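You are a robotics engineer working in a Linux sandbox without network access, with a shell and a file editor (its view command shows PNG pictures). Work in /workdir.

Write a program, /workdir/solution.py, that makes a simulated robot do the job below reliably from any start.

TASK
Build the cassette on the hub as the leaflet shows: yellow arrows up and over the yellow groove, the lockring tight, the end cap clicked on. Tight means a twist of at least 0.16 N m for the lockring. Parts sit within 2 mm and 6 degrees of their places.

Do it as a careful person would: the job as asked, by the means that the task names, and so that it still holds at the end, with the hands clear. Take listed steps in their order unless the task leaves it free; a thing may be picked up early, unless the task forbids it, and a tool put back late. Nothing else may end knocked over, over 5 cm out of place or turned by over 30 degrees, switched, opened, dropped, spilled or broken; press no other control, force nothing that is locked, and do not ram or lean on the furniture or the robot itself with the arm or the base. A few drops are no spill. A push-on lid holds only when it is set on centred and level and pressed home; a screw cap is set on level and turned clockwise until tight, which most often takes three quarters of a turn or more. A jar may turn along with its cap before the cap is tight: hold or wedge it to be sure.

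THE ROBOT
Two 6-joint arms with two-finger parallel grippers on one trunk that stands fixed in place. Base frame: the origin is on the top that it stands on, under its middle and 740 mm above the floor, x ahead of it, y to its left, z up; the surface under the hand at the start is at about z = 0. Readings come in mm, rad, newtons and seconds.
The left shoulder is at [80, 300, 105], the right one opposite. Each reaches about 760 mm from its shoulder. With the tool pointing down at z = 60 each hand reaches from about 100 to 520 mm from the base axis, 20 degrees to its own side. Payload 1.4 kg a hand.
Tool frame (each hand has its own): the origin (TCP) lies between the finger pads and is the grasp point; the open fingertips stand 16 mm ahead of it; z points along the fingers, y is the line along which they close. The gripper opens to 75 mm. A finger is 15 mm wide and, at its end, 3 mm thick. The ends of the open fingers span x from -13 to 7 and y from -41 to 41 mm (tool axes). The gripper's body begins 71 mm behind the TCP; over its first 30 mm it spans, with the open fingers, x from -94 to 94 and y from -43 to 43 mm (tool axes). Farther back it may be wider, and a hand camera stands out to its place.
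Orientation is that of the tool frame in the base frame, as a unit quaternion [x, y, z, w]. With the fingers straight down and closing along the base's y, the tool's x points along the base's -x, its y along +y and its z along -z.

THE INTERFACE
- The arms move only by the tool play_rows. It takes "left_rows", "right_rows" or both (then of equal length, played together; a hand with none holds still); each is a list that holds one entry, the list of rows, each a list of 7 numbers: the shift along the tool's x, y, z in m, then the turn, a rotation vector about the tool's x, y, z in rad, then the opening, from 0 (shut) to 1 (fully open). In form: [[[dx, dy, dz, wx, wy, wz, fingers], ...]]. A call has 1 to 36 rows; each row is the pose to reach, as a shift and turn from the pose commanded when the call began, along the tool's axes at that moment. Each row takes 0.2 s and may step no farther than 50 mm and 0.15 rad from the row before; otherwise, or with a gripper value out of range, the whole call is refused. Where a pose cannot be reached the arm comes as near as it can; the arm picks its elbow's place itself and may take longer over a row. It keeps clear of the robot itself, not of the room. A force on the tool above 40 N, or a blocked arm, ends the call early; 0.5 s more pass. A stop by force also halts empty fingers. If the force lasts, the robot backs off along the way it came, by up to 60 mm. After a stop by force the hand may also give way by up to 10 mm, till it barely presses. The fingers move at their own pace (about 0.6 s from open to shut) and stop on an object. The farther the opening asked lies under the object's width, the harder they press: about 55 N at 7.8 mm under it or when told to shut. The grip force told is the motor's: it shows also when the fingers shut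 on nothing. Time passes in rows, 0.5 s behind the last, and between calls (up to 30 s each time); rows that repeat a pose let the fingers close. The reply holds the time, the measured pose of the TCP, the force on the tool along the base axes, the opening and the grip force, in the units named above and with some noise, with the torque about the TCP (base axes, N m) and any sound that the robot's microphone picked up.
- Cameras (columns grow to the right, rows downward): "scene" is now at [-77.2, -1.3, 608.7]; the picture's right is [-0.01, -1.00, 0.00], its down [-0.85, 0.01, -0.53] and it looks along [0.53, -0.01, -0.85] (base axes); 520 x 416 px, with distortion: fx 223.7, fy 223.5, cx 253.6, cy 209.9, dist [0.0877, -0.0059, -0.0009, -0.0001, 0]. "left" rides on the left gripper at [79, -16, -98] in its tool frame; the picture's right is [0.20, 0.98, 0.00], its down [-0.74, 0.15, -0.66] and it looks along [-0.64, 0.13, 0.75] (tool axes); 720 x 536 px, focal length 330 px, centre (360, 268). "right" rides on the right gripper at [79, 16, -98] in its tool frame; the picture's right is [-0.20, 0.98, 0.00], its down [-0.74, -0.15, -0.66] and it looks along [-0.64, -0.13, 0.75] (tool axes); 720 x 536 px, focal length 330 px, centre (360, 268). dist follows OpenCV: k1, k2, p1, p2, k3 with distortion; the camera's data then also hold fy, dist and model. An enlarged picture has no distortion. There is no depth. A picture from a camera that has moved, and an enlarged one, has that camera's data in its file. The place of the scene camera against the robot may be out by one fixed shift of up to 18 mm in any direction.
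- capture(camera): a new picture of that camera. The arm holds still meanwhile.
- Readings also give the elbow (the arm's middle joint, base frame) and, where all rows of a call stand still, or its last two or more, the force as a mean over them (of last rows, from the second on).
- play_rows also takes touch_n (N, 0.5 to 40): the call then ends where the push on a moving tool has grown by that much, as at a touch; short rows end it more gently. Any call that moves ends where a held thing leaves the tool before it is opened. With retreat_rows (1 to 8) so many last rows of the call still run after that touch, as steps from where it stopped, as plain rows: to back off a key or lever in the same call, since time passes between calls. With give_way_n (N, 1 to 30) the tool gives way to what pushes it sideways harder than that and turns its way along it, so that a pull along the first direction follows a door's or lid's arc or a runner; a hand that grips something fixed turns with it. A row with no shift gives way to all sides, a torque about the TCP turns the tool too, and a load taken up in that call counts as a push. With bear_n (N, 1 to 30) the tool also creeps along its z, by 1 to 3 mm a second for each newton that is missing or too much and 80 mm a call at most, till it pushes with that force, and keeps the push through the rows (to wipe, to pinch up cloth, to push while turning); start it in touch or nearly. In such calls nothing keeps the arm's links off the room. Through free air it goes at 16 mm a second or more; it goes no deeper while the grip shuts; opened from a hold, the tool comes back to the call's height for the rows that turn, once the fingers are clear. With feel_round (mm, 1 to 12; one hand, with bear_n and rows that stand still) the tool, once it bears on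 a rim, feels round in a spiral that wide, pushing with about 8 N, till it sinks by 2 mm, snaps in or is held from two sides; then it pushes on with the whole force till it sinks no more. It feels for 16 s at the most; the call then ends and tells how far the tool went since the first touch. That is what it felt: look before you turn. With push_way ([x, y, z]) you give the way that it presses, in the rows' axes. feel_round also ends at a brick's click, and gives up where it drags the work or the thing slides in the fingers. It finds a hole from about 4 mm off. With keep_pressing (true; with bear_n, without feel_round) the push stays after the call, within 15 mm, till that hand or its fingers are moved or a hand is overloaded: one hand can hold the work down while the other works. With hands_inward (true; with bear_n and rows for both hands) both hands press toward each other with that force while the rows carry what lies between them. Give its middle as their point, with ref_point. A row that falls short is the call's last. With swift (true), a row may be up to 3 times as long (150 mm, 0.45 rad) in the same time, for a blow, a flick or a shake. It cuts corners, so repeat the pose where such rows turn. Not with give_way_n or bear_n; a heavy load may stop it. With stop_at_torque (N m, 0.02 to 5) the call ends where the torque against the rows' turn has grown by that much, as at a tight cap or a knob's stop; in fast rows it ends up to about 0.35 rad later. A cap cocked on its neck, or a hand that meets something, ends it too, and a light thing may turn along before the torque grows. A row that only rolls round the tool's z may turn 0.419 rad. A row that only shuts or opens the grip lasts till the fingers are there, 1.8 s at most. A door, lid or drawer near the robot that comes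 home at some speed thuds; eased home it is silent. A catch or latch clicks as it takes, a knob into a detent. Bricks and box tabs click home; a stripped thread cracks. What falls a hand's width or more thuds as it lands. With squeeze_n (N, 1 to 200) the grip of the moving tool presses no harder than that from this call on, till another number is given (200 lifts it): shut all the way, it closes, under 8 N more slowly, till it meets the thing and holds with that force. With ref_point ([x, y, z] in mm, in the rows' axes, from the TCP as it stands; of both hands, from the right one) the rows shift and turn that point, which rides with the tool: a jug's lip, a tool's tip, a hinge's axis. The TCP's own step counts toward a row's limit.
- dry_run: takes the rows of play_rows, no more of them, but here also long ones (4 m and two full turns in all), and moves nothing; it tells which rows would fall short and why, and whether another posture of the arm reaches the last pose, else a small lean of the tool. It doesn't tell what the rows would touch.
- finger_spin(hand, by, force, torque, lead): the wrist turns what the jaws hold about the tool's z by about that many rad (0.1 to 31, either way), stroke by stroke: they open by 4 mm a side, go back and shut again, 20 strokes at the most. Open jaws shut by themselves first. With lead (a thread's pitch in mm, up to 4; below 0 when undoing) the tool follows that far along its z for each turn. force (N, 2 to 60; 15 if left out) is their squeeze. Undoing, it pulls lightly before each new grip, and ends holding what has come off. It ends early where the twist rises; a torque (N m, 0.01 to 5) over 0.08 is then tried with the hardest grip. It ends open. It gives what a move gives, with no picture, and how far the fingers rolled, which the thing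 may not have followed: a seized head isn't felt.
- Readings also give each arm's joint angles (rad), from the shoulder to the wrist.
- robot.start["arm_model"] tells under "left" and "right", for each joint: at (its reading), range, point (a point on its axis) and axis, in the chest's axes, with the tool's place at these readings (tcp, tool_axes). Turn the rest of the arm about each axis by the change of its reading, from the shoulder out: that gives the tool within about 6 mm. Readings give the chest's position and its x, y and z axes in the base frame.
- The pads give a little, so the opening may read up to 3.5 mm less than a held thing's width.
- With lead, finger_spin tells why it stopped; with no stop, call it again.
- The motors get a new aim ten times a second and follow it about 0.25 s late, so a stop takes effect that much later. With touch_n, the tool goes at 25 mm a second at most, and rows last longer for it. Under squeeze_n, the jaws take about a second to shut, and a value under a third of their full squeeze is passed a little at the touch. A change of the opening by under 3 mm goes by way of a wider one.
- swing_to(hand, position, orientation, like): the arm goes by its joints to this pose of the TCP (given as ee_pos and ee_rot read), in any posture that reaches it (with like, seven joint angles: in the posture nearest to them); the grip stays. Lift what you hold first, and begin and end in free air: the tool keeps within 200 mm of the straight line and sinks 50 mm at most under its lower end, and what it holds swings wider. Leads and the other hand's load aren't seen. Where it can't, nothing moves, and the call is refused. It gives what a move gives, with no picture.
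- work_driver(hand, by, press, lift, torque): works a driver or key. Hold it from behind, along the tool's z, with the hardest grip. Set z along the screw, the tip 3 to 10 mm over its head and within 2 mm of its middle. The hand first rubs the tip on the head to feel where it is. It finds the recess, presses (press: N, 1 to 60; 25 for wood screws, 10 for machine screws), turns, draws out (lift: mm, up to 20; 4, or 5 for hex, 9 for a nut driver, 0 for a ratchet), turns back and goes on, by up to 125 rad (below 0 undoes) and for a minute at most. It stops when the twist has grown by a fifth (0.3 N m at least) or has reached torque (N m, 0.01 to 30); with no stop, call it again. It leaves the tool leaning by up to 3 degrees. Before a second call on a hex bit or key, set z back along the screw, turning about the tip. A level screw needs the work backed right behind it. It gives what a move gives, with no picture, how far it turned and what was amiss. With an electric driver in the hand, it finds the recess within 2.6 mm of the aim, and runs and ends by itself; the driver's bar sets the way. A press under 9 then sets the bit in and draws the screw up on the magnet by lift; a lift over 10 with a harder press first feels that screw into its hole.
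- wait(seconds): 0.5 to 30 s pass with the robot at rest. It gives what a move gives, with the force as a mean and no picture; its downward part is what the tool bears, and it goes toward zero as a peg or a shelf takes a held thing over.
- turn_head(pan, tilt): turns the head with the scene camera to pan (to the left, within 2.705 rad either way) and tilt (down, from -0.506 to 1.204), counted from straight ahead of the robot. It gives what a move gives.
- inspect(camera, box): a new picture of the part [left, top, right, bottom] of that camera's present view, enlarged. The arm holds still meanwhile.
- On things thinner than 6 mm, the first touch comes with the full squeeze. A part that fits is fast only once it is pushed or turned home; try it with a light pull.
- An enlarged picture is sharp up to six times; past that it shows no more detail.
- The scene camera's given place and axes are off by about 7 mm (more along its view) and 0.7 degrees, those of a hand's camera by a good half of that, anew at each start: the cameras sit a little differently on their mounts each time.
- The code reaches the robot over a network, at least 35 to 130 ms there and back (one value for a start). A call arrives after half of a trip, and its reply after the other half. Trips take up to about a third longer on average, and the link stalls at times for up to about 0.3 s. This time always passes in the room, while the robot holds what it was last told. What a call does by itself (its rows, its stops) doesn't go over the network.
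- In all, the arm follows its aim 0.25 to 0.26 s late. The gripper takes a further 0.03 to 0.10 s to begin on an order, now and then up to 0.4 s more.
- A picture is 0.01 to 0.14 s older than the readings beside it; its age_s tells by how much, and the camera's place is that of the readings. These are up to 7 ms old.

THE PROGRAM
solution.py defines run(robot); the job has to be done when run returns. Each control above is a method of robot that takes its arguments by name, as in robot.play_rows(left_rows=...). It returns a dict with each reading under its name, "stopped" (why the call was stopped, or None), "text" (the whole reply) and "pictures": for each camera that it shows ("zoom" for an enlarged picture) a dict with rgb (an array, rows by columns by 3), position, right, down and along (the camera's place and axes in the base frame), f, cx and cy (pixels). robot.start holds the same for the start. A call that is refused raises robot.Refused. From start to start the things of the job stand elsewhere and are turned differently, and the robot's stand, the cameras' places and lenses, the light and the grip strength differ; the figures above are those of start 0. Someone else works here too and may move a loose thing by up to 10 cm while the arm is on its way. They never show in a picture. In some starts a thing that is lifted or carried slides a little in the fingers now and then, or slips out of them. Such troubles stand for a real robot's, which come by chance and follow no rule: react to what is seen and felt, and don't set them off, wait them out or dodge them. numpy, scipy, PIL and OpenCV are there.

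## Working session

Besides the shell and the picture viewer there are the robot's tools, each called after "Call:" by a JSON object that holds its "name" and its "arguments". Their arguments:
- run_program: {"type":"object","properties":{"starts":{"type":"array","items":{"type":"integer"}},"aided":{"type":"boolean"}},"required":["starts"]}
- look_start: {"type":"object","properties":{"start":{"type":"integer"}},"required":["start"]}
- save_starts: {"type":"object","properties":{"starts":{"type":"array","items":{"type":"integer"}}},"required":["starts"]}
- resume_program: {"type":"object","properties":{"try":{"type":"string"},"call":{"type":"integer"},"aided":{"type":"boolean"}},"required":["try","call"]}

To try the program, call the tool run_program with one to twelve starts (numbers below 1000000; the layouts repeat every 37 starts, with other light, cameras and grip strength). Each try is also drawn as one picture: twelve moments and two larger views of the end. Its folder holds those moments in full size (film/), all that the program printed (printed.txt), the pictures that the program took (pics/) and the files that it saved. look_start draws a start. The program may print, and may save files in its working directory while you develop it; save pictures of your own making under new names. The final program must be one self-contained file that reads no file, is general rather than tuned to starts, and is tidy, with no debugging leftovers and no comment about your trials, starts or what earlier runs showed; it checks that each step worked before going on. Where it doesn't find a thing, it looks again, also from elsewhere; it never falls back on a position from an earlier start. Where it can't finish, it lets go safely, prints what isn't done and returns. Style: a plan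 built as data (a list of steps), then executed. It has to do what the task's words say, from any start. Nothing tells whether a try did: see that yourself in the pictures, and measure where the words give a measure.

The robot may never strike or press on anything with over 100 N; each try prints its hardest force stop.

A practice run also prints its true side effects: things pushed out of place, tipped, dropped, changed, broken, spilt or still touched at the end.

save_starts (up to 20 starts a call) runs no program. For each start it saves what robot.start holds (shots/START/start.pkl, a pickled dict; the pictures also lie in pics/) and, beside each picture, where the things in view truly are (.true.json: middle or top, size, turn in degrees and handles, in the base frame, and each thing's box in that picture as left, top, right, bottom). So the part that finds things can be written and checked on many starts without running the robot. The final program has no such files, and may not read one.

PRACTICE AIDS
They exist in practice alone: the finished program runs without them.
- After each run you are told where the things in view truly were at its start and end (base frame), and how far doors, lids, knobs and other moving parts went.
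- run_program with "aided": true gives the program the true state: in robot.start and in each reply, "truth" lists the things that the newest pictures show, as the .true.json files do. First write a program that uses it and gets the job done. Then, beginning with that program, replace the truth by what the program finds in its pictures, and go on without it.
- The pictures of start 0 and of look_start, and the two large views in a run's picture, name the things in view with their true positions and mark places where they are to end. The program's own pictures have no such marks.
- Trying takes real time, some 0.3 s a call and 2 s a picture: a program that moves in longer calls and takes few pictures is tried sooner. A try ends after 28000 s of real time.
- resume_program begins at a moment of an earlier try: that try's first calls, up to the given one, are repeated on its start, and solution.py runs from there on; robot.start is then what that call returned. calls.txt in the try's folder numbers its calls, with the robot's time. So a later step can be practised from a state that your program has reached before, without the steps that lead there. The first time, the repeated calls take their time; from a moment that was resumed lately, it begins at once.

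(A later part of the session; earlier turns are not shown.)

```bash
cd /workdir; cat src/e_arm.py src/f_cell.py
```

```text
# ---------------------------------------------------------------------------------------- arms

FULL_OPENING, SLIT, CAMERA_BALL = 75.0, 8.0, 18.5
STIFFNESS = np.array([80.0, 80.0, 80.0, 10.0, 10.0, 10.0])
LINK_BALLS = np.array(
    [(0, 0, 0, 35, 50), (0, 20, 0, 105, 48), (1, 0, 0, 264, 48), (2, 245, 0, 60, 42), (3, 30, 0, 25, 36),
     (3, 74, 0, 50, 38), (4, 0, 0, 0, 36), (4, 30, 0, 0, 32), (6, -44, 0, -112, 31)]
    + [(1, 0, 0, z, 38) for z in (55, 105, 155, 205)] + [(2, x, 0, 58, 36) for x in (15, 60, 105, 150, 195)]
    + [(6, x, y, -82, 19) for x in (-14, -44, -74) for y in (-25, 0, 25)])
FINGER_BALLS = np.array(
    [(1, 1.5, 13, 3), (-4, 1.5, 13, 3), (0, 2, 6, 4), (-8, 2, 6, 4), (-1, 3, -4, 5), (-15, 3, -4, 5), (-3, 6, -17, 7),
     (-22, 6, -17, 7), (-6, 9, -35, 10), (-32, 9, -35, 10), (-10, 14, -56, 14), (-48, 14, -56, 14)])


def pose_of(position, quaternion):
    return frame(position, Rotation.from_quat(quaternion).as_rotvec())


def camera_pose(data):
    T = frame(data["position"])
    T[:3, :3] = Rotation.from_matrix(np.c_[data["right"], data["down"], data["along"]]).as_matrix()
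    return T


class Camera(Node):
    def __init__(self, belief, name, parent, value, sigma, data):
        super().__init__(belief, parent, value, sigma)
        self.name, self.gains = name, balance(data["rgb"])
        self.focal, self.centre = float(data["f"]), np.array([data["cx"], data["cy"]], float)
        self.size = np.array(np.shape(data["rgb"])[1::-1])
        self.barrel = float(data["dist"][0]) if "dist" in data else 0.0

    def shows(self, point):
        seen = apply(inv(self.pose()), point)
        return seen[2] > 40 and (np.abs(seen[:2]) / seen[2] * self.focal < self.size / 2 - 25).all()

    def box(self, point, radius):
        """The part of the view that shows a ball."""
        seen = apply(inv(self.pose()), point)
        way = seen[:2] / max(seen[2], 1)
        half = np.clip(self.focal * radius / max(seen[2], 1) * np.sqrt(1 + way @ way) / self.size[1], 1 / 12, 0.5) * self.size
        middle = np.clip(self.centre + self.focal * way * (1 + self.barrel * (way @ way)), half, self.size - half)
        return [float(edge) for edge in (*(middle - half), *(middle + half))]


class Arm:
    """One arm. Goals are true poses; the commands lead them by what the soft joints lag."""

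    def __init__(self, cell, name, side):
        self.cell, self.name, self.side = cell, name, side
        start = cell.robot.start
        read = pose_of(start[name + "_ee_pos"], start[name + "_ee_rot"])
        self.tool = Joints(cell.belief, side, inverse(side, read)[0])
        data = start["pictures"][name]
        self.camera = Camera(cell.belief, name, self.tool, inv(read) @ camera_pose(data), spread((2.5, 2.5, 5), 0.35), data)
        self.fingers = Thing(cell.belief, name + " fingers", FingerShape(), self.tool, np.eye(4), spread(0, 0))
        self.aim, self.aim_known, self.held = self.tool.q, False, None
        self.note(start, True)
        self.opening = min(self.width, FULL_OPENING)

    def note(self, reply, moved):
        read = pose_of(reply[self.name + "_ee_pos"], reply[self.name + "_ee_rot"])
        change = offset(forward(self.side, self.tool.q), read)
        if moved or norm(change[:3]) > 0.3 or norm(change[3:]) > 0.004:
            self.tool.moved_to(inverse(self.side, read)[0])
        self.width, self.grip = reply[self.name + "_width"], reply[self.name + "_gripper_force"]
        self.force, self.torque = (np.array(reply[self.name + key]) for key in ("_contact_force", "_wrist_torque"))

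    def pose(self):
        return self.tool.pose()

    def solve(self, poses):
        """True joint angles for tool poses, and the room that the motors keep to their limits."""
        q, room = inverse(self.side, poses)
        read = q - (self.tool.true() - self.tool.q)
        return q, np.minimum(room + 0.04, np.minimum(read - LOW, HIGH - read).min(-1))

    def balls(self, q, width=None, loaded=True):
        """Centres and radii of balls that stand for the arm and what it holds."""
        width = self.width if width is None else width
        x, y, z = self.camera.value[:3, 3]
        extra = [(x, y, z, CAMERA_BALL), (x - 30, y, z - 5, 8), (x - 55, y, z - 10, 8)]
        extra += [(x, sense * (y + width / 2), z, radius) for x, y, z, radius in FINGER_BALLS for sense in (-1, 1)]
        if self.held and loaded:
            shape = self.held.shape
            rim = apply(self.held.value, level(circle(shape.radius - 2, 12)[0], shape.height / 2))
            extra += [(*point, max(2, shape.height / 2)) for point in rim]
        balls = np.vstack([LINK_BALLS, np.c_[np.full(len(extra), 6), extra]])
        frames = links(self.side, q)[..., balls[:, 0].astype(int), :3, :]
        return (frames[..., :3] @ balls[:, 1:4, None])[..., 0] + frames[..., 3], balls[:, 4], balls[:, 0]

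    def hand_balls(self, width):
        """The balls of the empty hand, in the tool's frame."""
        centres, radii, link = self.balls(self.tool.q, width, False)
        return apply(inv(forward(self.side, self.tool.q)), centres[link == 6]), radii[link == 6]

    def hides(self, points, eye, q=None):
        """Which points the arm hides from an eye."""
        q = self.tool.true() if q is None else q
        tool, (centres, radii, _) = inv(forward(self.side, q)), self.balls(q)
        bulky = (radii > 30) | (radii == CAMERA_BALL) & (norm(centres - eye) > 5)
        hidden = behind_balls(points, eye, centres[bulky], radii[bulky])
        points, eye, gap = apply(tool, points), apply(tool, eye), self.width / 2
        for sense in (-1, 1):
            finger = np.array([(0, -sense, 0, 0.3 - gap), (1, 0, 0, 6.5), (0, 0, 1, 17.5), (0, 0, -1, 72),
                               (-1, 0, 0.78, 20.5), (0, sense, 0.42, gap + 9.5)])
            hidden |= behind_planes(points, eye, finger)
        return hidden | behind_planes(points, eye, box((-90, -gap - 38, -92), (7, gap + 38, -58)))

    def call(self, control, **arguments):
        reply = getattr(self.cell.robot, control)(**arguments)
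        for arm in self.cell.arms:
            arm.note(reply, arm is self)
        return reply

    def resume(self):
        """Makes the commanded pose known again by commanding one."""
        q = np.clip(self.tool.q, LOW + 0.01, HIGH - 0.01)
        T = forward(self.side, q)
        self.call("swing_to", hand=self.name, position=T[:3, 3].tolist(), like=np.insert(q, 2, 0).tolist(),
                  orientation=Rotation.from_matrix(T[:3, :3]).as_quat().tolist())
        self.aim, self.aim_known = q, True

    def play(self, aims, opening=None, **options):
        """Commands a list of joint angles, one a row. Returns the last reply."""
        if not self.aim_known:
            self.resume()
        self.opening = self.opening if opening is None else float(np.clip(opening, 0, FULL_OPENING))
        aims = np.vstack([self.aim, np.clip(aims, LOW + 0.004, HIGH - 0.004)])
        aims = np.vstack([np.linspace(a, b, 2 + int(self.rows_needed(a, b, 47, 0.145)))[1:] for a, b in zip(aims, aims[1:])])
        for first in range(0, len(aims), 36):
            begin = forward(self.side, self.aim)
            rows = [[*(offset(begin, T) * np.repeat([0.001, 1], 3)).tolist(), self.opening / FULL_OPENING]
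                    for T in forward(self.side, aims[first:first + 36])]
            reply = self.call("play_rows", **{self.name + "_rows": [rows]}, **options)
            self.aim, self.heard = aims[first:first + 36][-1], reply["text"]
            if reply["stopped"] or "out of reach" in reply["text"]:
                self.aim, self.aim_known = self.tool.q, "now the measured" in reply["text"]
                break
        return reply

    def rows_needed(self, start, end, mm, rad):
        T = forward(self.side, np.linspace(start, end, 11))
        steps = inv(T[:-1]) @ T[1:]
        return 10 * max(norm(steps[:, :3, 3]).max() / mm, Rotation.from_matrix(steps[:, :3, :3]).magnitude().max() / rad)

    def ramp(self, start, end, step):
        """Joint angles for rows from one posture to another, eased at both ends."""
        count = max(self.rows_needed(start, end, step, 0.135), np.abs(end - start).max() / 0.2)
        speeds = np.r_[0.4, np.ones(int(np.ceil(count))), 0.5, 0.2] if count > 1 else np.ones(1)
        return start + (end - start) * (np.cumsum(speeds) / speeds.sum())[:, None]

    def follow(self, postures, opening=None):
        """Goes through true postures in free air."""
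        stops = [self.aim] + [self.tool.reading_for(q) for q in postures]
        reply = self.play(np.vstack([self.ramp(a, b, 42) for a, b in zip(stops, stops[1:])]), opening)
        return self.aim_known and not reply["stopped"]

    def travel(self, goal, opening=None, ignore=()):
        """Goes to a posture or a tool pose on a way that is clear."""
        q = goal if goal.ndim == 1 else inverse(self.side, goal)[0]
        width = max(self.width, 0 if opening is None else opening)
        for _ in range(3):
            if self.follow(self.cell.route(self, q, width, ignore), opening):
                return
        raise Trouble(f"the {self.name} arm was stopped on its way")

    def aims_for(self, poses, gain=1.0):
        """Commands for true poses near the present one, keeping the present lead."""
        q, room = self.solve(np.array(poses))
        if room.min() < -0.01:
            raise Trouble(f"the {self.name} arm does not reach far enough")
        return self.aim + gain * (np.array([self.tool.reading_for(one) for one in q]) - self.tool.q)

    def glide(self, goal, step=10.0, opening=None, **options):
        """Moves the tool on a straight line."""
        here = self.pose()
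        way = offset(here, goal)
        count = int(max(1, np.ceil(norm(way[:3]) / step), np.ceil(norm(way[3:]) / 0.1)))
        return self.play(self.aims_for([between(here, goal, (k + 1) / count) for k in range(count)]), opening, **options)

    def lean(self, forces, point, q=None):
        """By how much the commands must lead the soft joints to push a point with these forces."""
        motions = joint_motions(self.side, links(self.side, self.tool.true() if q is None else q))
        levers = (motions[:3] + np.cross(motions[3:].T, point).T) / 1000
        return np.asarray(forces) @ levers / STIFFNESS

    def settle(self, goal, mm=0.5, degrees=0.5, point=np.eye(4), tries=6):
        """Corrects the command until a frame that rides with the tool has come to its goal."""
        for _ in range(tries):
            miss = offset(self.pose() @ point, goal)
            if norm(miss[:3]) < mm and np.degrees(norm(miss[3:])) < degrees:
                return True
            self.play(self.aims_for([goal @ inv(point)], 0.65))
        return False

    def fingers_to(self, opening, **options):
        return self.play([self.aim] * 2, opening, **options)


# ---------------------------------------------------------------------------------- work place

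JOINT_COSTS = np.array([2, 2, 1.5, 1, 0.7, 0.4])


def block_distance(points, blocks):
    """Distance from points to the nearest of some blocks."""
    beyond = np.abs(points[:, None] - blocks[:, :3]) - blocks[:, 3:6]
    flat = np.hypot(beyond[..., 0].clip(0), beyond[..., 1].clip(0)) + beyond[..., :2].max(-1).clip(None, 0) - blocks[:, 6]
    return (np.hypot(flat.clip(0), beyond[..., 2].clip(0)) + np.maximum(flat, beyond[..., 2]).clip(None, 0)).min(1)


class Cell:
    """The robot, the things around it and what is believed about them."""

    def __init__(self, robot):
        self.robot, self.belief, self.random = robot, Belief(), np.random.default_rng(1)
        self.right, self.left = self.arms = Arm(self, "right", 1), Arm(self, "left", -1)
        data = robot.start["pictures"]["scene"]
        self.head = Node(self.belief, None, camera_pose(data), spread(0, 0))
        self.scene = Camera(self.belief, "scene", self.head, np.eye(4), spread((7, 7, 11), 0.6), data)
        self.table = Node(self.belief, None, np.eye(4), spread((0, 0, 2), (0.05, 0.05, 0)))
        self.things = []
        self.add("head post", post_shape(), self.table, np.eye(4), spread(0, 0))

    def add(self, name, shape, parent, value, sigma):
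        self.things.append(Thing(self.belief, name, shape, parent, value, sigma))
        return self.things[-1]

    def other(self, arm):
        return self.left if arm is self.right else self.right

    # ---- seeing

    def hidden(self, points, eye, thing):
        hidden = np.zeros(len(points), bool)
        if not isinstance(thing.shape, FingerShape) and len(points):
            for arm in self.arms:
                hidden |= arm.hides(points, eye)
            for cover in self.things:
                local = inv(cover.pose())
                if cover is not thing and cover.shape.rings and not cover.lost:
                    hidden |= behind_rings(apply(local, points), apply(local, eye), cover.shape.rings)
                if cover is not thing and cover.shape.screen is not None:
                    hidden |= behind_planes(apply(local, points), apply(local, eye), cover.shape.screen)
        return hidden

    def picture(self, camera, point=None, radius=None):
        """A picture of the whole view, or of a ball around a point."""
        box = [0, 0, *map(int, camera.size)] if point is None else camera.box(point, radius)
        data = self.robot.inspect(camera=camera.name, box=box)["pictures"]["zoom"]
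        if camera is self.scene:
            self.head.value = camera_pose(data)
        return Picture(data, camera)

    def fit(self, pictures, things, least=None):
        """Corrects the belief by pictures, unless one of the things in least matches worse than
        its value there. Returns whether it did."""
        kept = self.belief.keep()
        self.quality = refine(self.belief, pictures, things, self.hidden, self.random)
        if any(self.quality[thing] < value for thing, value in (least or {}).items()):
            self.belief.restore(kept)
            return False
        return True

    def scan(self, picture, shape, poses):
        """How well the colours of a shape show in a picture, for each of many poses (0 to 1)."""
        scores = []
        for colour, spots, wanted in shape.spots:
            pixels = picture.project(apply(poses, spots))
            shown = picture.sample(cv2.blur(picture.colour(colour), (5, 5)), pixels)
            scores.append(((shown if wanted else 1 - shown) * picture.inside(pixels)).mean(-1))
        return np.prod(scores, 0)

    def viewpoint(self, arm, point, distance, way, play=20.0, avoid=(), radius=20.0):
        """A posture from which the hand's camera sees a point and a radius around it past the shut
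        fingers, from about a distance and a direction. The other arm may be in the postures in avoid."""
        count, random, way, other = 16000, self.random, unit(np.asarray(way, float)), self.other(arm)
        ways = unit(way + random.normal(size=(count, 3)) * random.uniform(0.05, 0.9, (count, 1)))
        ranges = distance * (0.85 + 1.3 * random.random(count) ** 2)
        eyes = np.tile(np.eye(4), (count, 1, 1))
        across = unit(np.cross(ways, random.normal(size=(count, 3))))
        eyes[:, :3] = np.stack([across, np.cross(across, ways), -ways, point + ways * ranges[:, None]], -1)
        aside, below = random.uniform(-25, 25, count), random.uniform(17, 28, count)
        q, room = arm.solve(eyes @ rx(-below) @ ry(aside) @ inv(arm.camera.value))
        cost = (np.degrees(np.arccos(np.clip(ways @ way, -1, 1))) / play + 3 * np.abs(np.log(ranges / distance))
                + 0.25 * norm(q - arm.tool.true()) + np.abs(aside) / 60 + 2 * (0.3 - room).clip(0))
        others, able = list(avoid) or [other.tool.true()], np.flatnonzero((room > 0.08) & (ways[:, 2] > 0.25))
        hidden = np.mean([other.hides(eyes[able, :3, 3], spot, posture) for posture in others
                          for spot in point + level(circle(radius, 6)[0], 0)], 0)
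        cost = cost[able] + 8 * hidden
        best, order = (np.inf, None), np.argsort(cost)
        for some in np.array_split(order, 1 + len(order) // 100):
            if not len(some) or cost[some[0]] > best[0]:
                break
            gaps = self.clearance(arm, q[able[some]], SLIT, others=others)
            total = np.where(gaps > 14, cost[some] + 0.25 * (28 - gaps).clip(0), np.inf)
            if total.min() < best[0]:
                best = total.min(), q[able[some[total.argmin()]]]
        if best[1] is None:
            raise Trouble(f"the {arm.name} camera finds no free view")
        return best[1]

    # ---- keeping clear

    def clearance(self, arm, postures, width=None, ignore=(), others=None):
        """The least distance of an arm from the table, the things, its own base and the other arm.
        That one may be in any of the postures in others; with none, it makes way as far as it can."""
        centres, radii, link = arm.balls(postures, width, arm.held not in ignore)
        moving = link > 0
        base = norm(centres[:, link > 3, None] - centres[:, None, link < 2]) - radii[link > 3, None] - radii[link < 2]
        centres, radii = centres[:, moving], radii[moving]
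        gaps = centres[..., 2] - self.table.pose()[2, 3] + (0 if self.table not in ignore else 1e3)
        other = self.other(arm)
        for thing in self.things:
            if thing.shape.bulk and thing not in ignore and not thing.lost and thing is not arm.held and thing is not other.held:
                blocks, local = np.array(thing.shape.bulk), apply(inv(thing.pose()), centres)
                reach = (np.abs(blocks[:, :3]) + blocks[:, 3:6] + blocks[:, 6:] * [1, 1, 0]).max(0)
                near = (np.abs(local) < reach + 45 + radii[:, None]).all(-1)
                gaps[near] = np.minimum(gaps[near], block_distance(local[near], blocks))
        gaps = np.minimum((gaps - radii).min(1), base.min((1, 2)) + 18)
        shoulder = np.array([(70, -300 * other.side, 125)]), np.array([62])
        for theirs, sizes, *_ in [other.balls(q) for q in ([other.tool.true()] if others is None else others)] or [shoulder]:
            gaps = np.minimum(gaps, (distances(centres, theirs) - radii[:, None] - sizes).min((1, 2)))
        return np.minimum(gaps, 45)

    def route(self, arm, goal, width, ignore=()):
        """Postures that lead to a goal with room to spare. Random trees grow from both ends until
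        they meet; the room asked for shrinks the longer that takes."""
        ends = np.array([arm.tool.true(), goal])
        end_gaps, end_poses = self.clearance(arm, ends, width, ignore), forward(arm.side, ends)

        def reach(start, end):
            """How far the straight way is free, and whether all of it is."""
            q = np.linspace(start, end, 3 + int(norm((end - start) * JOINT_COSTS) * 14))
            away = norm(forward(arm.side, q)[:, None, :3, 3] - end_poses[:, :3, 3])
            free = self.clearance(arm, q, width, ignore) >= np.minimum((end_gaps - 2 + 0.006 * margin * away).min(1), margin)
            return (end, True) if free.all() else (q[max(0, free.argmin() - 2)], False)

        def grow(tree, target):
            way = tree[norm((np.array([way[-1] for way in tree]) - target) * JOINT_COSTS).argmin()]
            q, arrived = reach(way[-1], target)
            tree.append(way + [q])
            return arrived

        exits, room = arm.solve(np.array([shift(0, 0, up) @ T @ shift(0, 0, -back) for up, back in ((50, 0), (0, 50), (60, 40), (110, 0))
                                          for T in end_poses]))
        hints = np.vstack([ends[::-1], np.where(room[:, None] > 0.05, exits, np.tile(ends, (4, 1))),
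                           [np.r_[q[0], folded, q[4:]] for folded in ((-0.3, 1.4, 0.9), (-0.9, 2.0, 0.8)) for q in ends]])
        trees = [[ends[0]]], [[ends[1]]]
        for k, margin in enumerate(np.geomspace(1, 0.002, 1500) * 22 + 8):
            target = hints[k] if k < len(hints) else (
                self.random.dirichlet([1.6 / len(hints)] * len(hints)) @ hints + self.random.normal(size=6) * min(0.1 + k / 500, 0.5))
            target = target if k < len(hints) else np.clip(target, np.maximum(LOW + 0.12, [-9, -9, 0.6, -9, -9, -9]), HIGH - 0.12)
            grow(trees[k % 2], target)
            if grow(trees[1 - k % 2], trees[k % 2][-1][-1]):
                way = np.array(trees[0][-1] + trees[1][-1][-2::-1])
                stops, way = [ends[0]], np.linspace(way[:-1], way[1:], 4, axis=1)[:, 1:].reshape(-1, 6)
                while len(way):
                    far = next((n for n in range(len(way) - 1, 0, -1) if reach(stops[-1], way[n])[1]), 0)
                    stops, way = stops + [way[far]], way[far + 1:]
                return stops[1:]
        raise Trouble(f"the {arm.name} arm finds no free way")
```

```bash
cd /workdir; cat src/g_survey.py src/h_grips.py src/j_stacking.py src/k_finding.py
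```

```text
# -------------------------------------------------------------------------------------- survey

PARKED = np.array([-1.9, 0.15, 1.35, 0.85, 1.57, 0])
RESTING = np.array([-0.6, -0.7, 1.8, 1.1, 1.57, 0])
ON_TRAY = {"14": ((-24, 35), 148), "13": ((-96, 105), 171), "12": ((-24, -105), 194), "11": ((-96, -35), 217)}
SPACER_POSTS = [(-24, 105), (48, 105), (-96, 35), (-24, -35), (48, -35), (-96, -105), (48, -105)]


class Survey(Cell):
    """Finds the fixtures and calibrates the arms on them."""

    def open_view(self):
        """Lifts both hands, calibrates their cameras on the fingers and turns the arms aside."""
        for arm in self.arms:
            raised = np.r_[arm.tool.q[0], -0.35, 1.35, 1.15, 1.57, 0]
            if not arm.follow([np.r_[arm.tool.q[0], -0.2, arm.tool.q[2:]], raised], FULL_OPENING):
                raise Trouble(f"the {arm.name} arm cannot be raised")
            for stop in (np.r_[PARKED[0], raised[1:]], PARKED):
                tips = apply(arm.pose(), (0, 0, -8))
                self.fit([self.picture(arm.camera, tips, 42)], [arm.fingers], {arm.fingers: 0.5})
                if not arm.follow([stop]):
                    raise Trouble(f"the {arm.name} arm cannot be turned aside")
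            if arm.camera.doubt(arm.tool)[2] > 1.5:
                raise Trouble(f"the {arm.name} camera does not see its fingers")

    def locate(self, picture, name, shape, xs, ys, yaws, tilt=0.0, sigma=(8, 2)):
        places = grid(xs, ys, yaws)
        poses = rz(places[:, 2]) @ ry(tilt)
        poses[:, :2, 3] = places[:, :2]
        scores = np.concatenate([self.scan(picture, shape, part) for part in np.array_split(poses, 1 + len(poses) // 4000)])
        if scores.max() < 0.12:
            raise Trouble(f"the {name} is not in sight")
        base = Node(self.belief, self.table, poses[scores.argmax()] @ ry(-tilt), spread((sigma[0] * 2, sigma[0] * 2, 0.15), (0, 0, sigma[1] * 2)))
        return self.add(name, shape, base, ry(tilt), spread(0, 0))

    def find_fixtures(self):
        for pan in (None, 0.0, -0.7, 0.7):
            if pan is not None:
                self.robot.turn_head(pan=pan, tilt=0.95)
            try:
                self.stand = self.locate(self.picture(self.scene), "hub", stand_shape(),
                                         np.arange(100, 620, 6), np.arange(-700, 700, 6), [0])
                break
            except Trouble:
                continue
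        else:
            raise Trouble("the hub is not in sight")
        x, y = self.stand.pose()[:2, 3]
        self.hub = self.add("freehub", freehub_shape(), self.stand, shift(0, 0, TOP), spread(0.3, (0.05, 0.05, 0.3)))
        self.robot.turn_head(pan=float(np.arctan2(y, x + 60)), tilt=float(np.arctan2(560, np.hypot(x + 100, y))))
        span, yaws = np.arange(-60, 61, 4), np.arange(-12, 13, 3)
        pictures = [self.picture(self.scene, (x + dx, y + dy, z), radius)
                    for dx, dy, z, radius in ((0, -170, 20, 260), (0, 170, 20, 230), (230, 0, 130, 350))]
        self.tray = self.locate(pictures[0], "tray", tray_shape(), x + span, y - 220 + span, yaws)
        self.rack = self.locate(pictures[1], "rack", rack_shape(), x + span, y + 220 + span, yaws)
        self.leaflet = self.locate(pictures[2], "leaflet", leaflet_shape(), x + 170 + 2 * span, y + 2.5 * span,
                                   1.5 * yaws, LEAN - 90)
        self.fixtures = [self.stand, self.hub, self.tray, self.rack]
        self.lay_out()
        for picture, things in zip(pictures, ([self.tray], [self.rack], [self.leaflet])):
            self.fit([picture], [self.stand, self.hub] + things)

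    def lay_out(self):
        """Expects the parts in their holders, and keeps the arms off the neighbours' work."""
        self.parts = {}
        for teeth, (x, y) in SLOTS.items():
            shape = sprocket_shape(teeth)
            place = shift(x + SHEET / 2, y, 8.2 + shape.radius) @ ry(-90)
            self.parts[str(teeth)] = self.add(f"{teeth}-tooth sprocket", shape, self.rack, place, spread((0.5, 1, 0.7), (0.3, 1, 2)))
        lying = spread((0.7, 0.7, 0.1), (0.1, 0.1, 3))
        for key, (post, yaw) in ON_TRAY.items():
            shape = sprocket_shape(int(key), SPACER if int(key) < 13 else 0)
            self.parts[key] = self.add(f"{key}-tooth sprocket", shape, self.tray, shift(*post, 24) @ rz(yaw), lying)
        for k, post in enumerate(SPACER_POSTS, 1):
            self.parts[f"s{k}"] = self.add(f"spacer {k}", spacer_shape(), self.tray, shift(*post, 24), lying * [1, 1, 1, 1, 1, 0])
        for key, shape in (("lockring", lockring_shape()), ("end cap", cap_shape())):
            self.parts[key] = self.add(key, shape, self.table, np.eye(4), spread(0, 0))
            self.parts[key].lost = True
        self.add("next work places", neighbours_shape(), self.stand, np.eye(4), spread(0, 0))

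    def calibrate(self):
        """Looks at the fixtures with each hand from several sides."""
        for arm in self.arms:
            plate = self.tray if arm is self.right else self.rack
            views = [(self.stand, 260, (-0.4, -0.4, 1)), (plate, 260, (-0.5, 0.1, 1)), (self.hub, 190, (-0.1, -0.7, 1)),
                     (self.hub, 190, (-0.6, 0.1, 1))]
            good = 0
            for thing, distance, way in views:
                point = apply(thing.pose(), (0, 0, 70 if thing is self.stand else 0))
                try:
                    arm.travel(self.viewpoint(arm, point, distance, np.multiply(way, (1, arm.side, 1))), SLIT)
                except Trouble:
                    continue
                good += self.fit([self.picture(arm.camera)], self.fixtures, {thing: 0.35})
                if thing is self.hub:
                    self.fit([self.picture(arm.camera, apply(thing.pose(), (0, 0, -15)), 40)], [self.hub, self.stand], {thing: 0.35})
            if good < 2:
                raise Trouble(f"the {arm.name} camera does not make out the fixtures")
            arm.travel(RESTING)


# --------------------------------------------------------------------------------------- grips

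PAD = 11.5
FINGER_CORNERS = np.array([(3, 15.2), (5.1, 3), (-7, 16), (-27, -10)])


class Grips:
    """Ways to hold a part: poses of the tool in the part's frame, with their costs. The fingers
    reach over the part by entry. A pinch holds the two faces; the other grips hold the rim. Grips
    of the same style differ only by a turn about the part's axis."""

    def __init__(self, poses, costs, styles, entry, width, squeeze):
        self.poses, self.costs, self.styles, self.entry = poses, costs, styles, entry
        self.width, self.squeeze, self.pinch = width, squeeze, width == SHEET
        self.opening = min(FULL_OPENING, width + (20 if self.pinch else 13))

    def __getitem__(self, k):
        return Grips(self.poses[k], self.costs[k], self.styles[k], self.entry, self.width, self.squeeze)

    def backed_off(self, mm):
        """The tool on its way to the grip, with the finger tips some mm short of the part."""
        return self.poses @ shift(0, 0, -self.entry - mm)

    def sides(self):
        """The directions in which the hand stands from the part's axis, in degrees."""
        return np.degrees(np.arctan2(-self.poses[..., 1, 2], -self.poses[..., 0, 2]))


def shifts(x, y, z):
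    x, y, z = np.broadcast_arrays(x, y, z)
    poses = np.tile(np.eye(4), x.shape + (1, 1))
    poses[..., :3, 3] = np.stack([x, y, z], -1)
    return poses


def pinch_grips(shape):
    """Grips on the faces, pointing at the bore or a little aside of it."""
    turn, aside, roll = grid(np.arange(-180, 180, 5), [-30, -15, 0, 15, 30], [-90, 90]).T
    reach = np.clip(shape.radius - 14, 21.5, 25)
    tips = shifts(reach + 5 * np.abs(np.sin(np.radians(aside))), 0, shape.height - SHEET / 2)
    poses = rz(turn) @ tips @ rz(aside) @ ry(-90) @ rz(roll) @ shift(1.5, 0, -16)
    return Grips(poses, np.abs(aside) * 3 / shape.teeth ** 2, aside + roll * 10, shape.radius - reach, SHEET, 200)


def rim_grips(shape, depths, leans):
    """Grips across the part from above, with the fingers reaching below its top by one of the
    depths; the first depth is the best. On a sprocket the pads meet two teeth."""
    turns, odd = np.arange(0, 360, 10.0), shape.teeth % 2
    if shape.teeth:
        count = shape.teeth * (1 + odd)
        turns = 360 / count * (np.arange(count) + odd / 2) + 90
    turn, lean, depth = grid(turns, leans, depths).T
    drop = (polar(1, lean) @ (FINGER_CORNERS - (-0.8, PAD))[:, ::-1].T).max(1)
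    pads = shifts(2.2 * odd * np.sign(np.sin(np.radians((turn + 90) * shape.teeth))), 0, shape.height - depth + drop)
    poses = rz(turn) @ pads @ ry(-lean) @ DOWN @ shift(0.8, 0, -PAD)
    costs = np.sqrt(np.abs(lean - 27) + 4) / 12 - 1 / 6 + 0.3 * (depth != depths[0])
    return Grips(poses, costs, lean + depth / 100, max(depths) + 2, 2 * shape.radius, 25)


def placing_grips(shape):
    """The grips with which a part can be set on the hub."""
    if shape.colour:
        return rim_grips(shape, (8.5,) if shape.entry else (6.3, 4), (-30, -15, 0, 10, 20, 27, 34, 42, 50, 62, 75, 90))
    if shape.radius > 31:
        return pinch_grips(shape)
    return rim_grips(shape, (3.8 if shape.teeth == 11 else 4.8,), (20, 27, 34, 42, 50))


def underside_grips(shape):
    """Grips for a part that lies upside down or on its side."""
    grips = rim_grips(shape, (7 if shape.entry else 9.5,), (-30, -15, 0, 15, 27, 42, 60, 75, 90))
    grips.poses = shift(0, 0, shape.height) @ rx(180) @ grips.poses
    return grips


# ------------------------------------------------------------------------------------ stacking

class Stacking(Handling):
    """Sets parts on the hub."""

    def error(self, part, height=0.0):
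        """Shift (mm) and turn (degrees) of a part from its place at a height over the hub."""
        error = offset(self.over_hub(height), part.pose())
        return error[:3], np.degrees(error[3:]) * [1, 1, bool(part.shape.teeth)]

    def height(self, part):
        return self.error(part)[0][2]

    def post_watch(self, arm, tools, radius):
        """Brings the free hand's camera to where it sees the other hand work in some poses. If
        there is no room for it, the head's camera watches."""
        watcher, ways, top = self.other(arm), arm.solve(np.array(tools))[0], self.hub.pose()[:3, 3]
        own = unit((tools[0] @ arm.camera.value)[:3, 3] - top)
        home = unit(links(watcher.side, watcher.tool.q)[0, :3, 3] - top)
        way = unit(np.r_[home[:2] - 0.5 * own[:2], 0]) * (0.5 if radius > 31 else 1.0) + (0, 0, 1)
        try:
            self.go(watcher, self.viewpoint(watcher, top, 165, way, 15, ways), SLIT)
            self.look_round(watcher)
            self.watchers = [watcher.camera, arm.camera]
        except Trouble:
            watcher.travel(RESTING)
            self.watchers = [self.scene, arm.camera]

    def hub_pictures(self, part, cameras):
        middle = (self.hub.pose()[:3, 3] + apply(part.pose(), (0, 0, part.shape.height / 2))) / 2
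        return [self.picture(camera, middle, np.clip(part.shape.radius + 6, 26, 42)) for camera in cameras]

    def watch(self, part, slip=0.0, both=True):
        """Measures a part against the hub; it may have slipped in the fingers by about slip."""
        part.loosen(spread(0.1 + slip, np.multiply(0.2 + 3 * slip, (1, 1, bool(part.shape.teeth)))))
        pictures = self.hub_pictures(part, self.watchers[:1 + (both or self.scene in self.watchers)])
        for doubt in (0, 2, 5):
            part.loosen(spread(doubt, np.multiply(2 * doubt, (1, 1, bool(part.shape.teeth)))))
            if self.fit(pictures, [part, self.hub], {part: 0.38}):
                return
        raise Missing(part)

    def bring(self, arm, part):
        """Carries a part to a little above the hub."""
        entry = part.shape.entry
        self.post_watch(arm, [self.over_hub(height) @ inv(part.value) for height in (0, 40, entry - 20)], part.shape.radius)
        self.go(arm, self.over_hub(28) @ inv(part.value))
        self.look_round(arm)
        self.watch(part)

    def thread(self, arm, part, deep):
        """Works a part down past the height deep: lines it up, sets it on and stirs it under a light push."""
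        entry = part.shape.entry
        arm.glide(self.over_hub(19) @ inv(part.value), 5)
        arm.settle(self.over_hub(19), 2.5, 1.5, part.value, 2)
        if entry < 10:
            arm.glide(self.over_hub(entry + 6) @ inv(part.value), 5)
        for attempt in range(8):
            for look in range(3):
                self.watch(part, 0.3 * bool(attempt), attempt > 0 and look == 0)
                move, turn = self.error(part, entry + 5)
                if norm(move[:2]) < 1.4 and abs(move[2]) < 3 and norm(turn) < 1.5:
                    break
                arm.settle(self.over_hub(entry + 5), 0.8, 1.0, part.value, 2)
            hover, start, point = arm.aim, part.pose(), self.hub.pose()[:3, 3]
            goal = self.over_hub(entry - 2.5) @ rz((0, 0, 1, -1, 0, 2, -2, 0)[attempt])
            aims = arm.aims_for([between(start, goal, k) @ inv(part.value) for k in (0.3, 0.6, 0.85, 1)])
            touch = aims[-1]
            arm.play(np.vstack([aims, touch + arm.lean([(0, 0, -1), (0, 0, -2.5)], point)]))
            steps = np.arange(1, 25)
            stir = np.c_[polar(np.minimum(0.3 + steps / 12, (25 - steps) / 4), 72 * steps), -np.maximum(1, steps - 20)]
            for forces in (None, stir):
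                if forces is not None:
                    arm.play(touch + arm.lean(forces, point))
                if abs(self.height(part) - deep) < 1.2:
                    self.watch(part, 0.3)
                move, turn = self.error(part)
                if move[2] < deep and norm(move[:2]) < 2.5:
                    return
            arm.play(arm.ramp(arm.aim, hover, 5))
            arm.glide(self.over_hub(entry + 7) @ inv(part.value), 4)
        raise Trouble(f"the {part.name} does not go on the hub")

    def tip_radius(self, part):
        """How near the finger tips are to the axis of a pinched sprocket."""
        return norm(apply(inv(part.value), [(x, 0, 16) for x in (-7, -2, 3)])[:, :2]).min()

    def lowest(self, part, back):
        """How low a pinched sprocket can be carried with the fingers drawn back by some mm."""
        floor, top = self.stack_top(), -36.2
        for below in self.stack():
            top += below.shape.height
            overlap = below.shape.radius - self.tip_radius(part) - back
            if overlap > 0:
                floor = max(floor, top + 2 + np.interp(overlap, (0, 8, 24, 38), (3, 3.5, 7, 12)))
        return floor + 0.5

    def let_down(self, arm, part, grip):
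        """Slides a part down as far as the fingers can follow and lets it go. The fingers leave a
        pinched sprocket downwards, so that it cannot wedge on the splines."""
        seat, held = self.stack_top(), inv(part.value)
        backs = np.arange(0, grip.entry + 8, 4.0) if grip.pinch else np.zeros(1)
        heights = np.array([self.lowest(part, back) for back in backs]) if grip.pinch else np.array([seat + (part.shape.height < 3) * 2.5])
        for _ in range(30):
            poses = shifts(0, 0, heights - seat) @ self.over_hub(seat) @ held @ shifts(0, 0, -backs)
            q, room = arm.solve(poses)
            blocked = (self.clearance(arm, q, grip.width + 4, self.on_hub() + [part, self.stand]) < 1) | (room < 0.01)
            heights = heights + blocked
        if heights[0] < self.height(part) - 1:
            arm.glide(poses[0], 4)
        if heights[0] < self.height(part) - 2.5:
            arm.play(arm.aim + arm.lean(np.c_[polar(1, 90 * np.arange(8)), np.full(8, -1.5)], self.hub.pose()[:3, 3]))
        arm.fingers_to(grip.width + (3.2 if grip.pinch else 10))
        arm.held = None
        part.put(self.hub, shift(0, 0, seat) @ SEAT_TURN, spread((0.2, 0.2, 0.25), (0.3, 0.3, 1.2 * bool(part.shape.teeth))))
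        if grip.pinch:
            arm.play(arm.aims_for([*poses[1:], shift(0, 0, 4) @ poses[-1] @ shift(0, 0, -8), shift(0, 0, 12) @ poses[-1] @ shift(0, 0, -16)]))
        else:
            arm.glide(shift(0, 0, 30) @ arm.pose(), 8)

    def seated(self, part, camera):
        """Whether a part lies at its place, a sprocket with its arrow over the groove."""
        place, (picture,) = part.value, self.hub_pictures(part, [camera])
        kept = self.belief.keep()
        if self.fit([picture], [part, self.hub], {part: 0.38}):
            error = offset(place, part.value)
            if abs(error[2]) < 0.8 and norm(error[3:5]) < 0.03:
                return True
        self.belief.restore(kept)
        return False

    def mount(self, key):
        """Sets a sprocket or a spacer on the splines."""
        part = self.parts[key]
        arm, grip = self.fetch(part)
        self.bring(arm, part)
        while grip.pinch and not 18.7 < self.tip_radius(part) < part.shape.radius - 6:
            arm, grip = self.regrip(arm, part)
            self.bring(arm, part)
        self.thread(arm, part, max(-4.0, self.stack_top() + 0.7))
        self.let_down(arm, part, grip)
        if not any(self.seated(part, camera) for camera in self.watchers):
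            print("not seated", key)


# ------------------------------------------------------------------------------------- finding

class Finding(Stacking):
    """Finds parts that lie loose."""

    def ground_at(self, point):
        """What lies under a point: the table or a base plate, and the height of its top."""
        for plate in (self.stand, self.tray, self.rack):
            if (np.abs(apply(inv(plate.pose()), point)[:2]) < plate.shape.bulk[0][3:5]).all():
                return plate, apply(plate.pose(), (0, 0, PLATE))[2]
        return self.table, self.table.pose()[2, 3]

    def blobs(self, picture, part):
        """Places on the bench where a patch of the part's colour and about its size shows, likeliest first."""
        shape, eye, found = part.shape, picture.camera.pose()[:3, 3], []
        mask = cv2.morphologyEx((picture.colour(shape.colour) > 0.5).astype(np.uint8), cv2.MORPH_CLOSE, np.ones((3, 3)))
        _, _, stats, middles = cv2.connectedComponentsWithStats(mask)
        for area, pixel in zip(stats[1:, 4], middles[1:]):
            point = picture.ground(pixel, self.table.pose()[2, 3] + shape.height / 2)
            point = picture.ground(pixel, self.ground_at(point)[1] + shape.height / 2)
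            seen = apply(inv(picture.camera.pose()), point)
            share = area * (seen[2] / picture.focal) ** 2 * seen[2] / norm(seen) / (3 * shape.radius ** 2)
            x, y, _ = apply(inv(self.stand.pose()), point)
            if seen[2] > 0 and 0.15 < share < 2.5 and -290 < x < 290 and -560 < y < 400:
                if not self.hidden(point[None], eye, part)[0] and (np.hypot(x + 33, y) > 7 or share > 0.6):
                    found.append((abs(np.log(share)), point))
        return [point for _, point in sorted(found, key=lambda entry: entry[0])]

    def identify(self, arm, part, point):
        """Tries the ways in which a part can lie near a point against a close picture."""
        shape = part.shape
        picture = self.picture(arm.camera, point, shape.radius + 14)
        middle = shift(0, 0, -shape.height / 2)
        ways = [(np.eye(4), 0.03), (rx(180), 0)] + [(rz(yaw) @ ry(25), 0) for yaw in range(0, 360, 90)]
        ways += [(rz(yaw) @ ry(90), 0) for yaw in range(0, 360, 30)]
        kept, best = self.belief.keep(), (0.42, None)
        for k, (turn, bonus) in enumerate(ways):
            part.put(self.table, inv(self.table.pose()) @ shift(*point) @ turn @ middle, spread(4, (3, 3, 0)) if k < 2 else spread(5, (14, 14, 0)))
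            if self.recognise(picture, part) and self.quality[part] + bonus > best[0]:
                best = self.quality[part] + bonus, self.belief.keep()
            self.belief.restore(kept)
        if best[1]:
            self.belief.restore(best[1])
            part.lost = False

    def open_side(self, point):
        """The direction from which a point near the hub is best seen."""
        away = np.r_[point[:2] - self.hub.pose()[:2, 3], 0]
        return unit(away) * np.clip(1 - norm(away) / 160, 0, 1) + (0, 0, 1)

    def examine(self, part, point):
        """Has a close look at a place."""
        arm = self.nearer_arm(point + (0, -60, 0))
        try:
            self.go(arm, self.viewpoint(arm, point, 190, self.open_side(point) + (-0.3, 0, 0)), SLIT)
        except Trouble:
            return
        picture = self.picture(arm.camera)
        self.fit([picture], self.fixtures)
        for near in [near for near in self.blobs(picture, part) if norm(near - point) < 130][:3]:
            if part.lost:
                self.identify(arm, part, near)

    def overviews(self, part):
        """Pictures of the bench: from the head first, then from the hands wherever nothing was seen yet."""
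        stand = self.stand.pose()
        unseen = apply(stand, level(grid(np.arange(-270, 271, 15), np.arange(-540, 381, 15)), PLATE + 6))
        behind = apply(inv(self.leaflet.parent.pose()), unseen)
        unseen = unseen[((behind[:, 0] < 0) | (np.abs(behind[:, 1]) > LEAFLET[0] / 2)) & (self.room_at(unseen, part) > 5)]
        for arm in self.arms:
            arm.travel(RESTING)
        for k in range(18):
            if k < 3:
                picture = self.picture(self.scene, apply(stand, (0, (0, -330, 250)[k], 0)), 240)
            else:
                wanted = np.exp(-0.5 * norm((unseen - stand[:3, 3] - (0, -80, 0)) / (150, 300, 1e3)) ** 2)
                point = unseen[(np.exp(-0.5 * (distances(unseen, unseen) / 60) ** 2) @ wanted).argmax()]
                unseen, arm = unseen[norm(unseen - point) > 25], self.nearer_arm(point + (0, -60, 0))
                try:
                    self.go(arm, self.viewpoint(arm, point, 300, self.open_side(point)), SLIT)
                except Trouble:
                    continue
                picture = self.picture(arm.camera)
                self.fit([picture], self.fixtures)
            eye = picture.camera.pose()
            near = (apply(inv(eye), unseen)[:, 2] > 50) & (norm(unseen - eye[:3, 3]) < 1.8 * picture.focal)
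            unseen = unseen[~(near & picture.inside(picture.project(unseen), 15) & ~self.hidden(unseen, eye[:3, 3], part))]
            yield picture
            if len(unseen) < 3:
                return

    def find(self, part):
        """Looks for a loose part until it is recognised from near by."""
        part.lost = True
        for picture in self.overviews(part):
            for point in self.blobs(picture, part)[:3]:
                self.examine(part, point)
                if not part.lost:
                    return
        raise Trouble(f"the {part.name} is not to be found")
```

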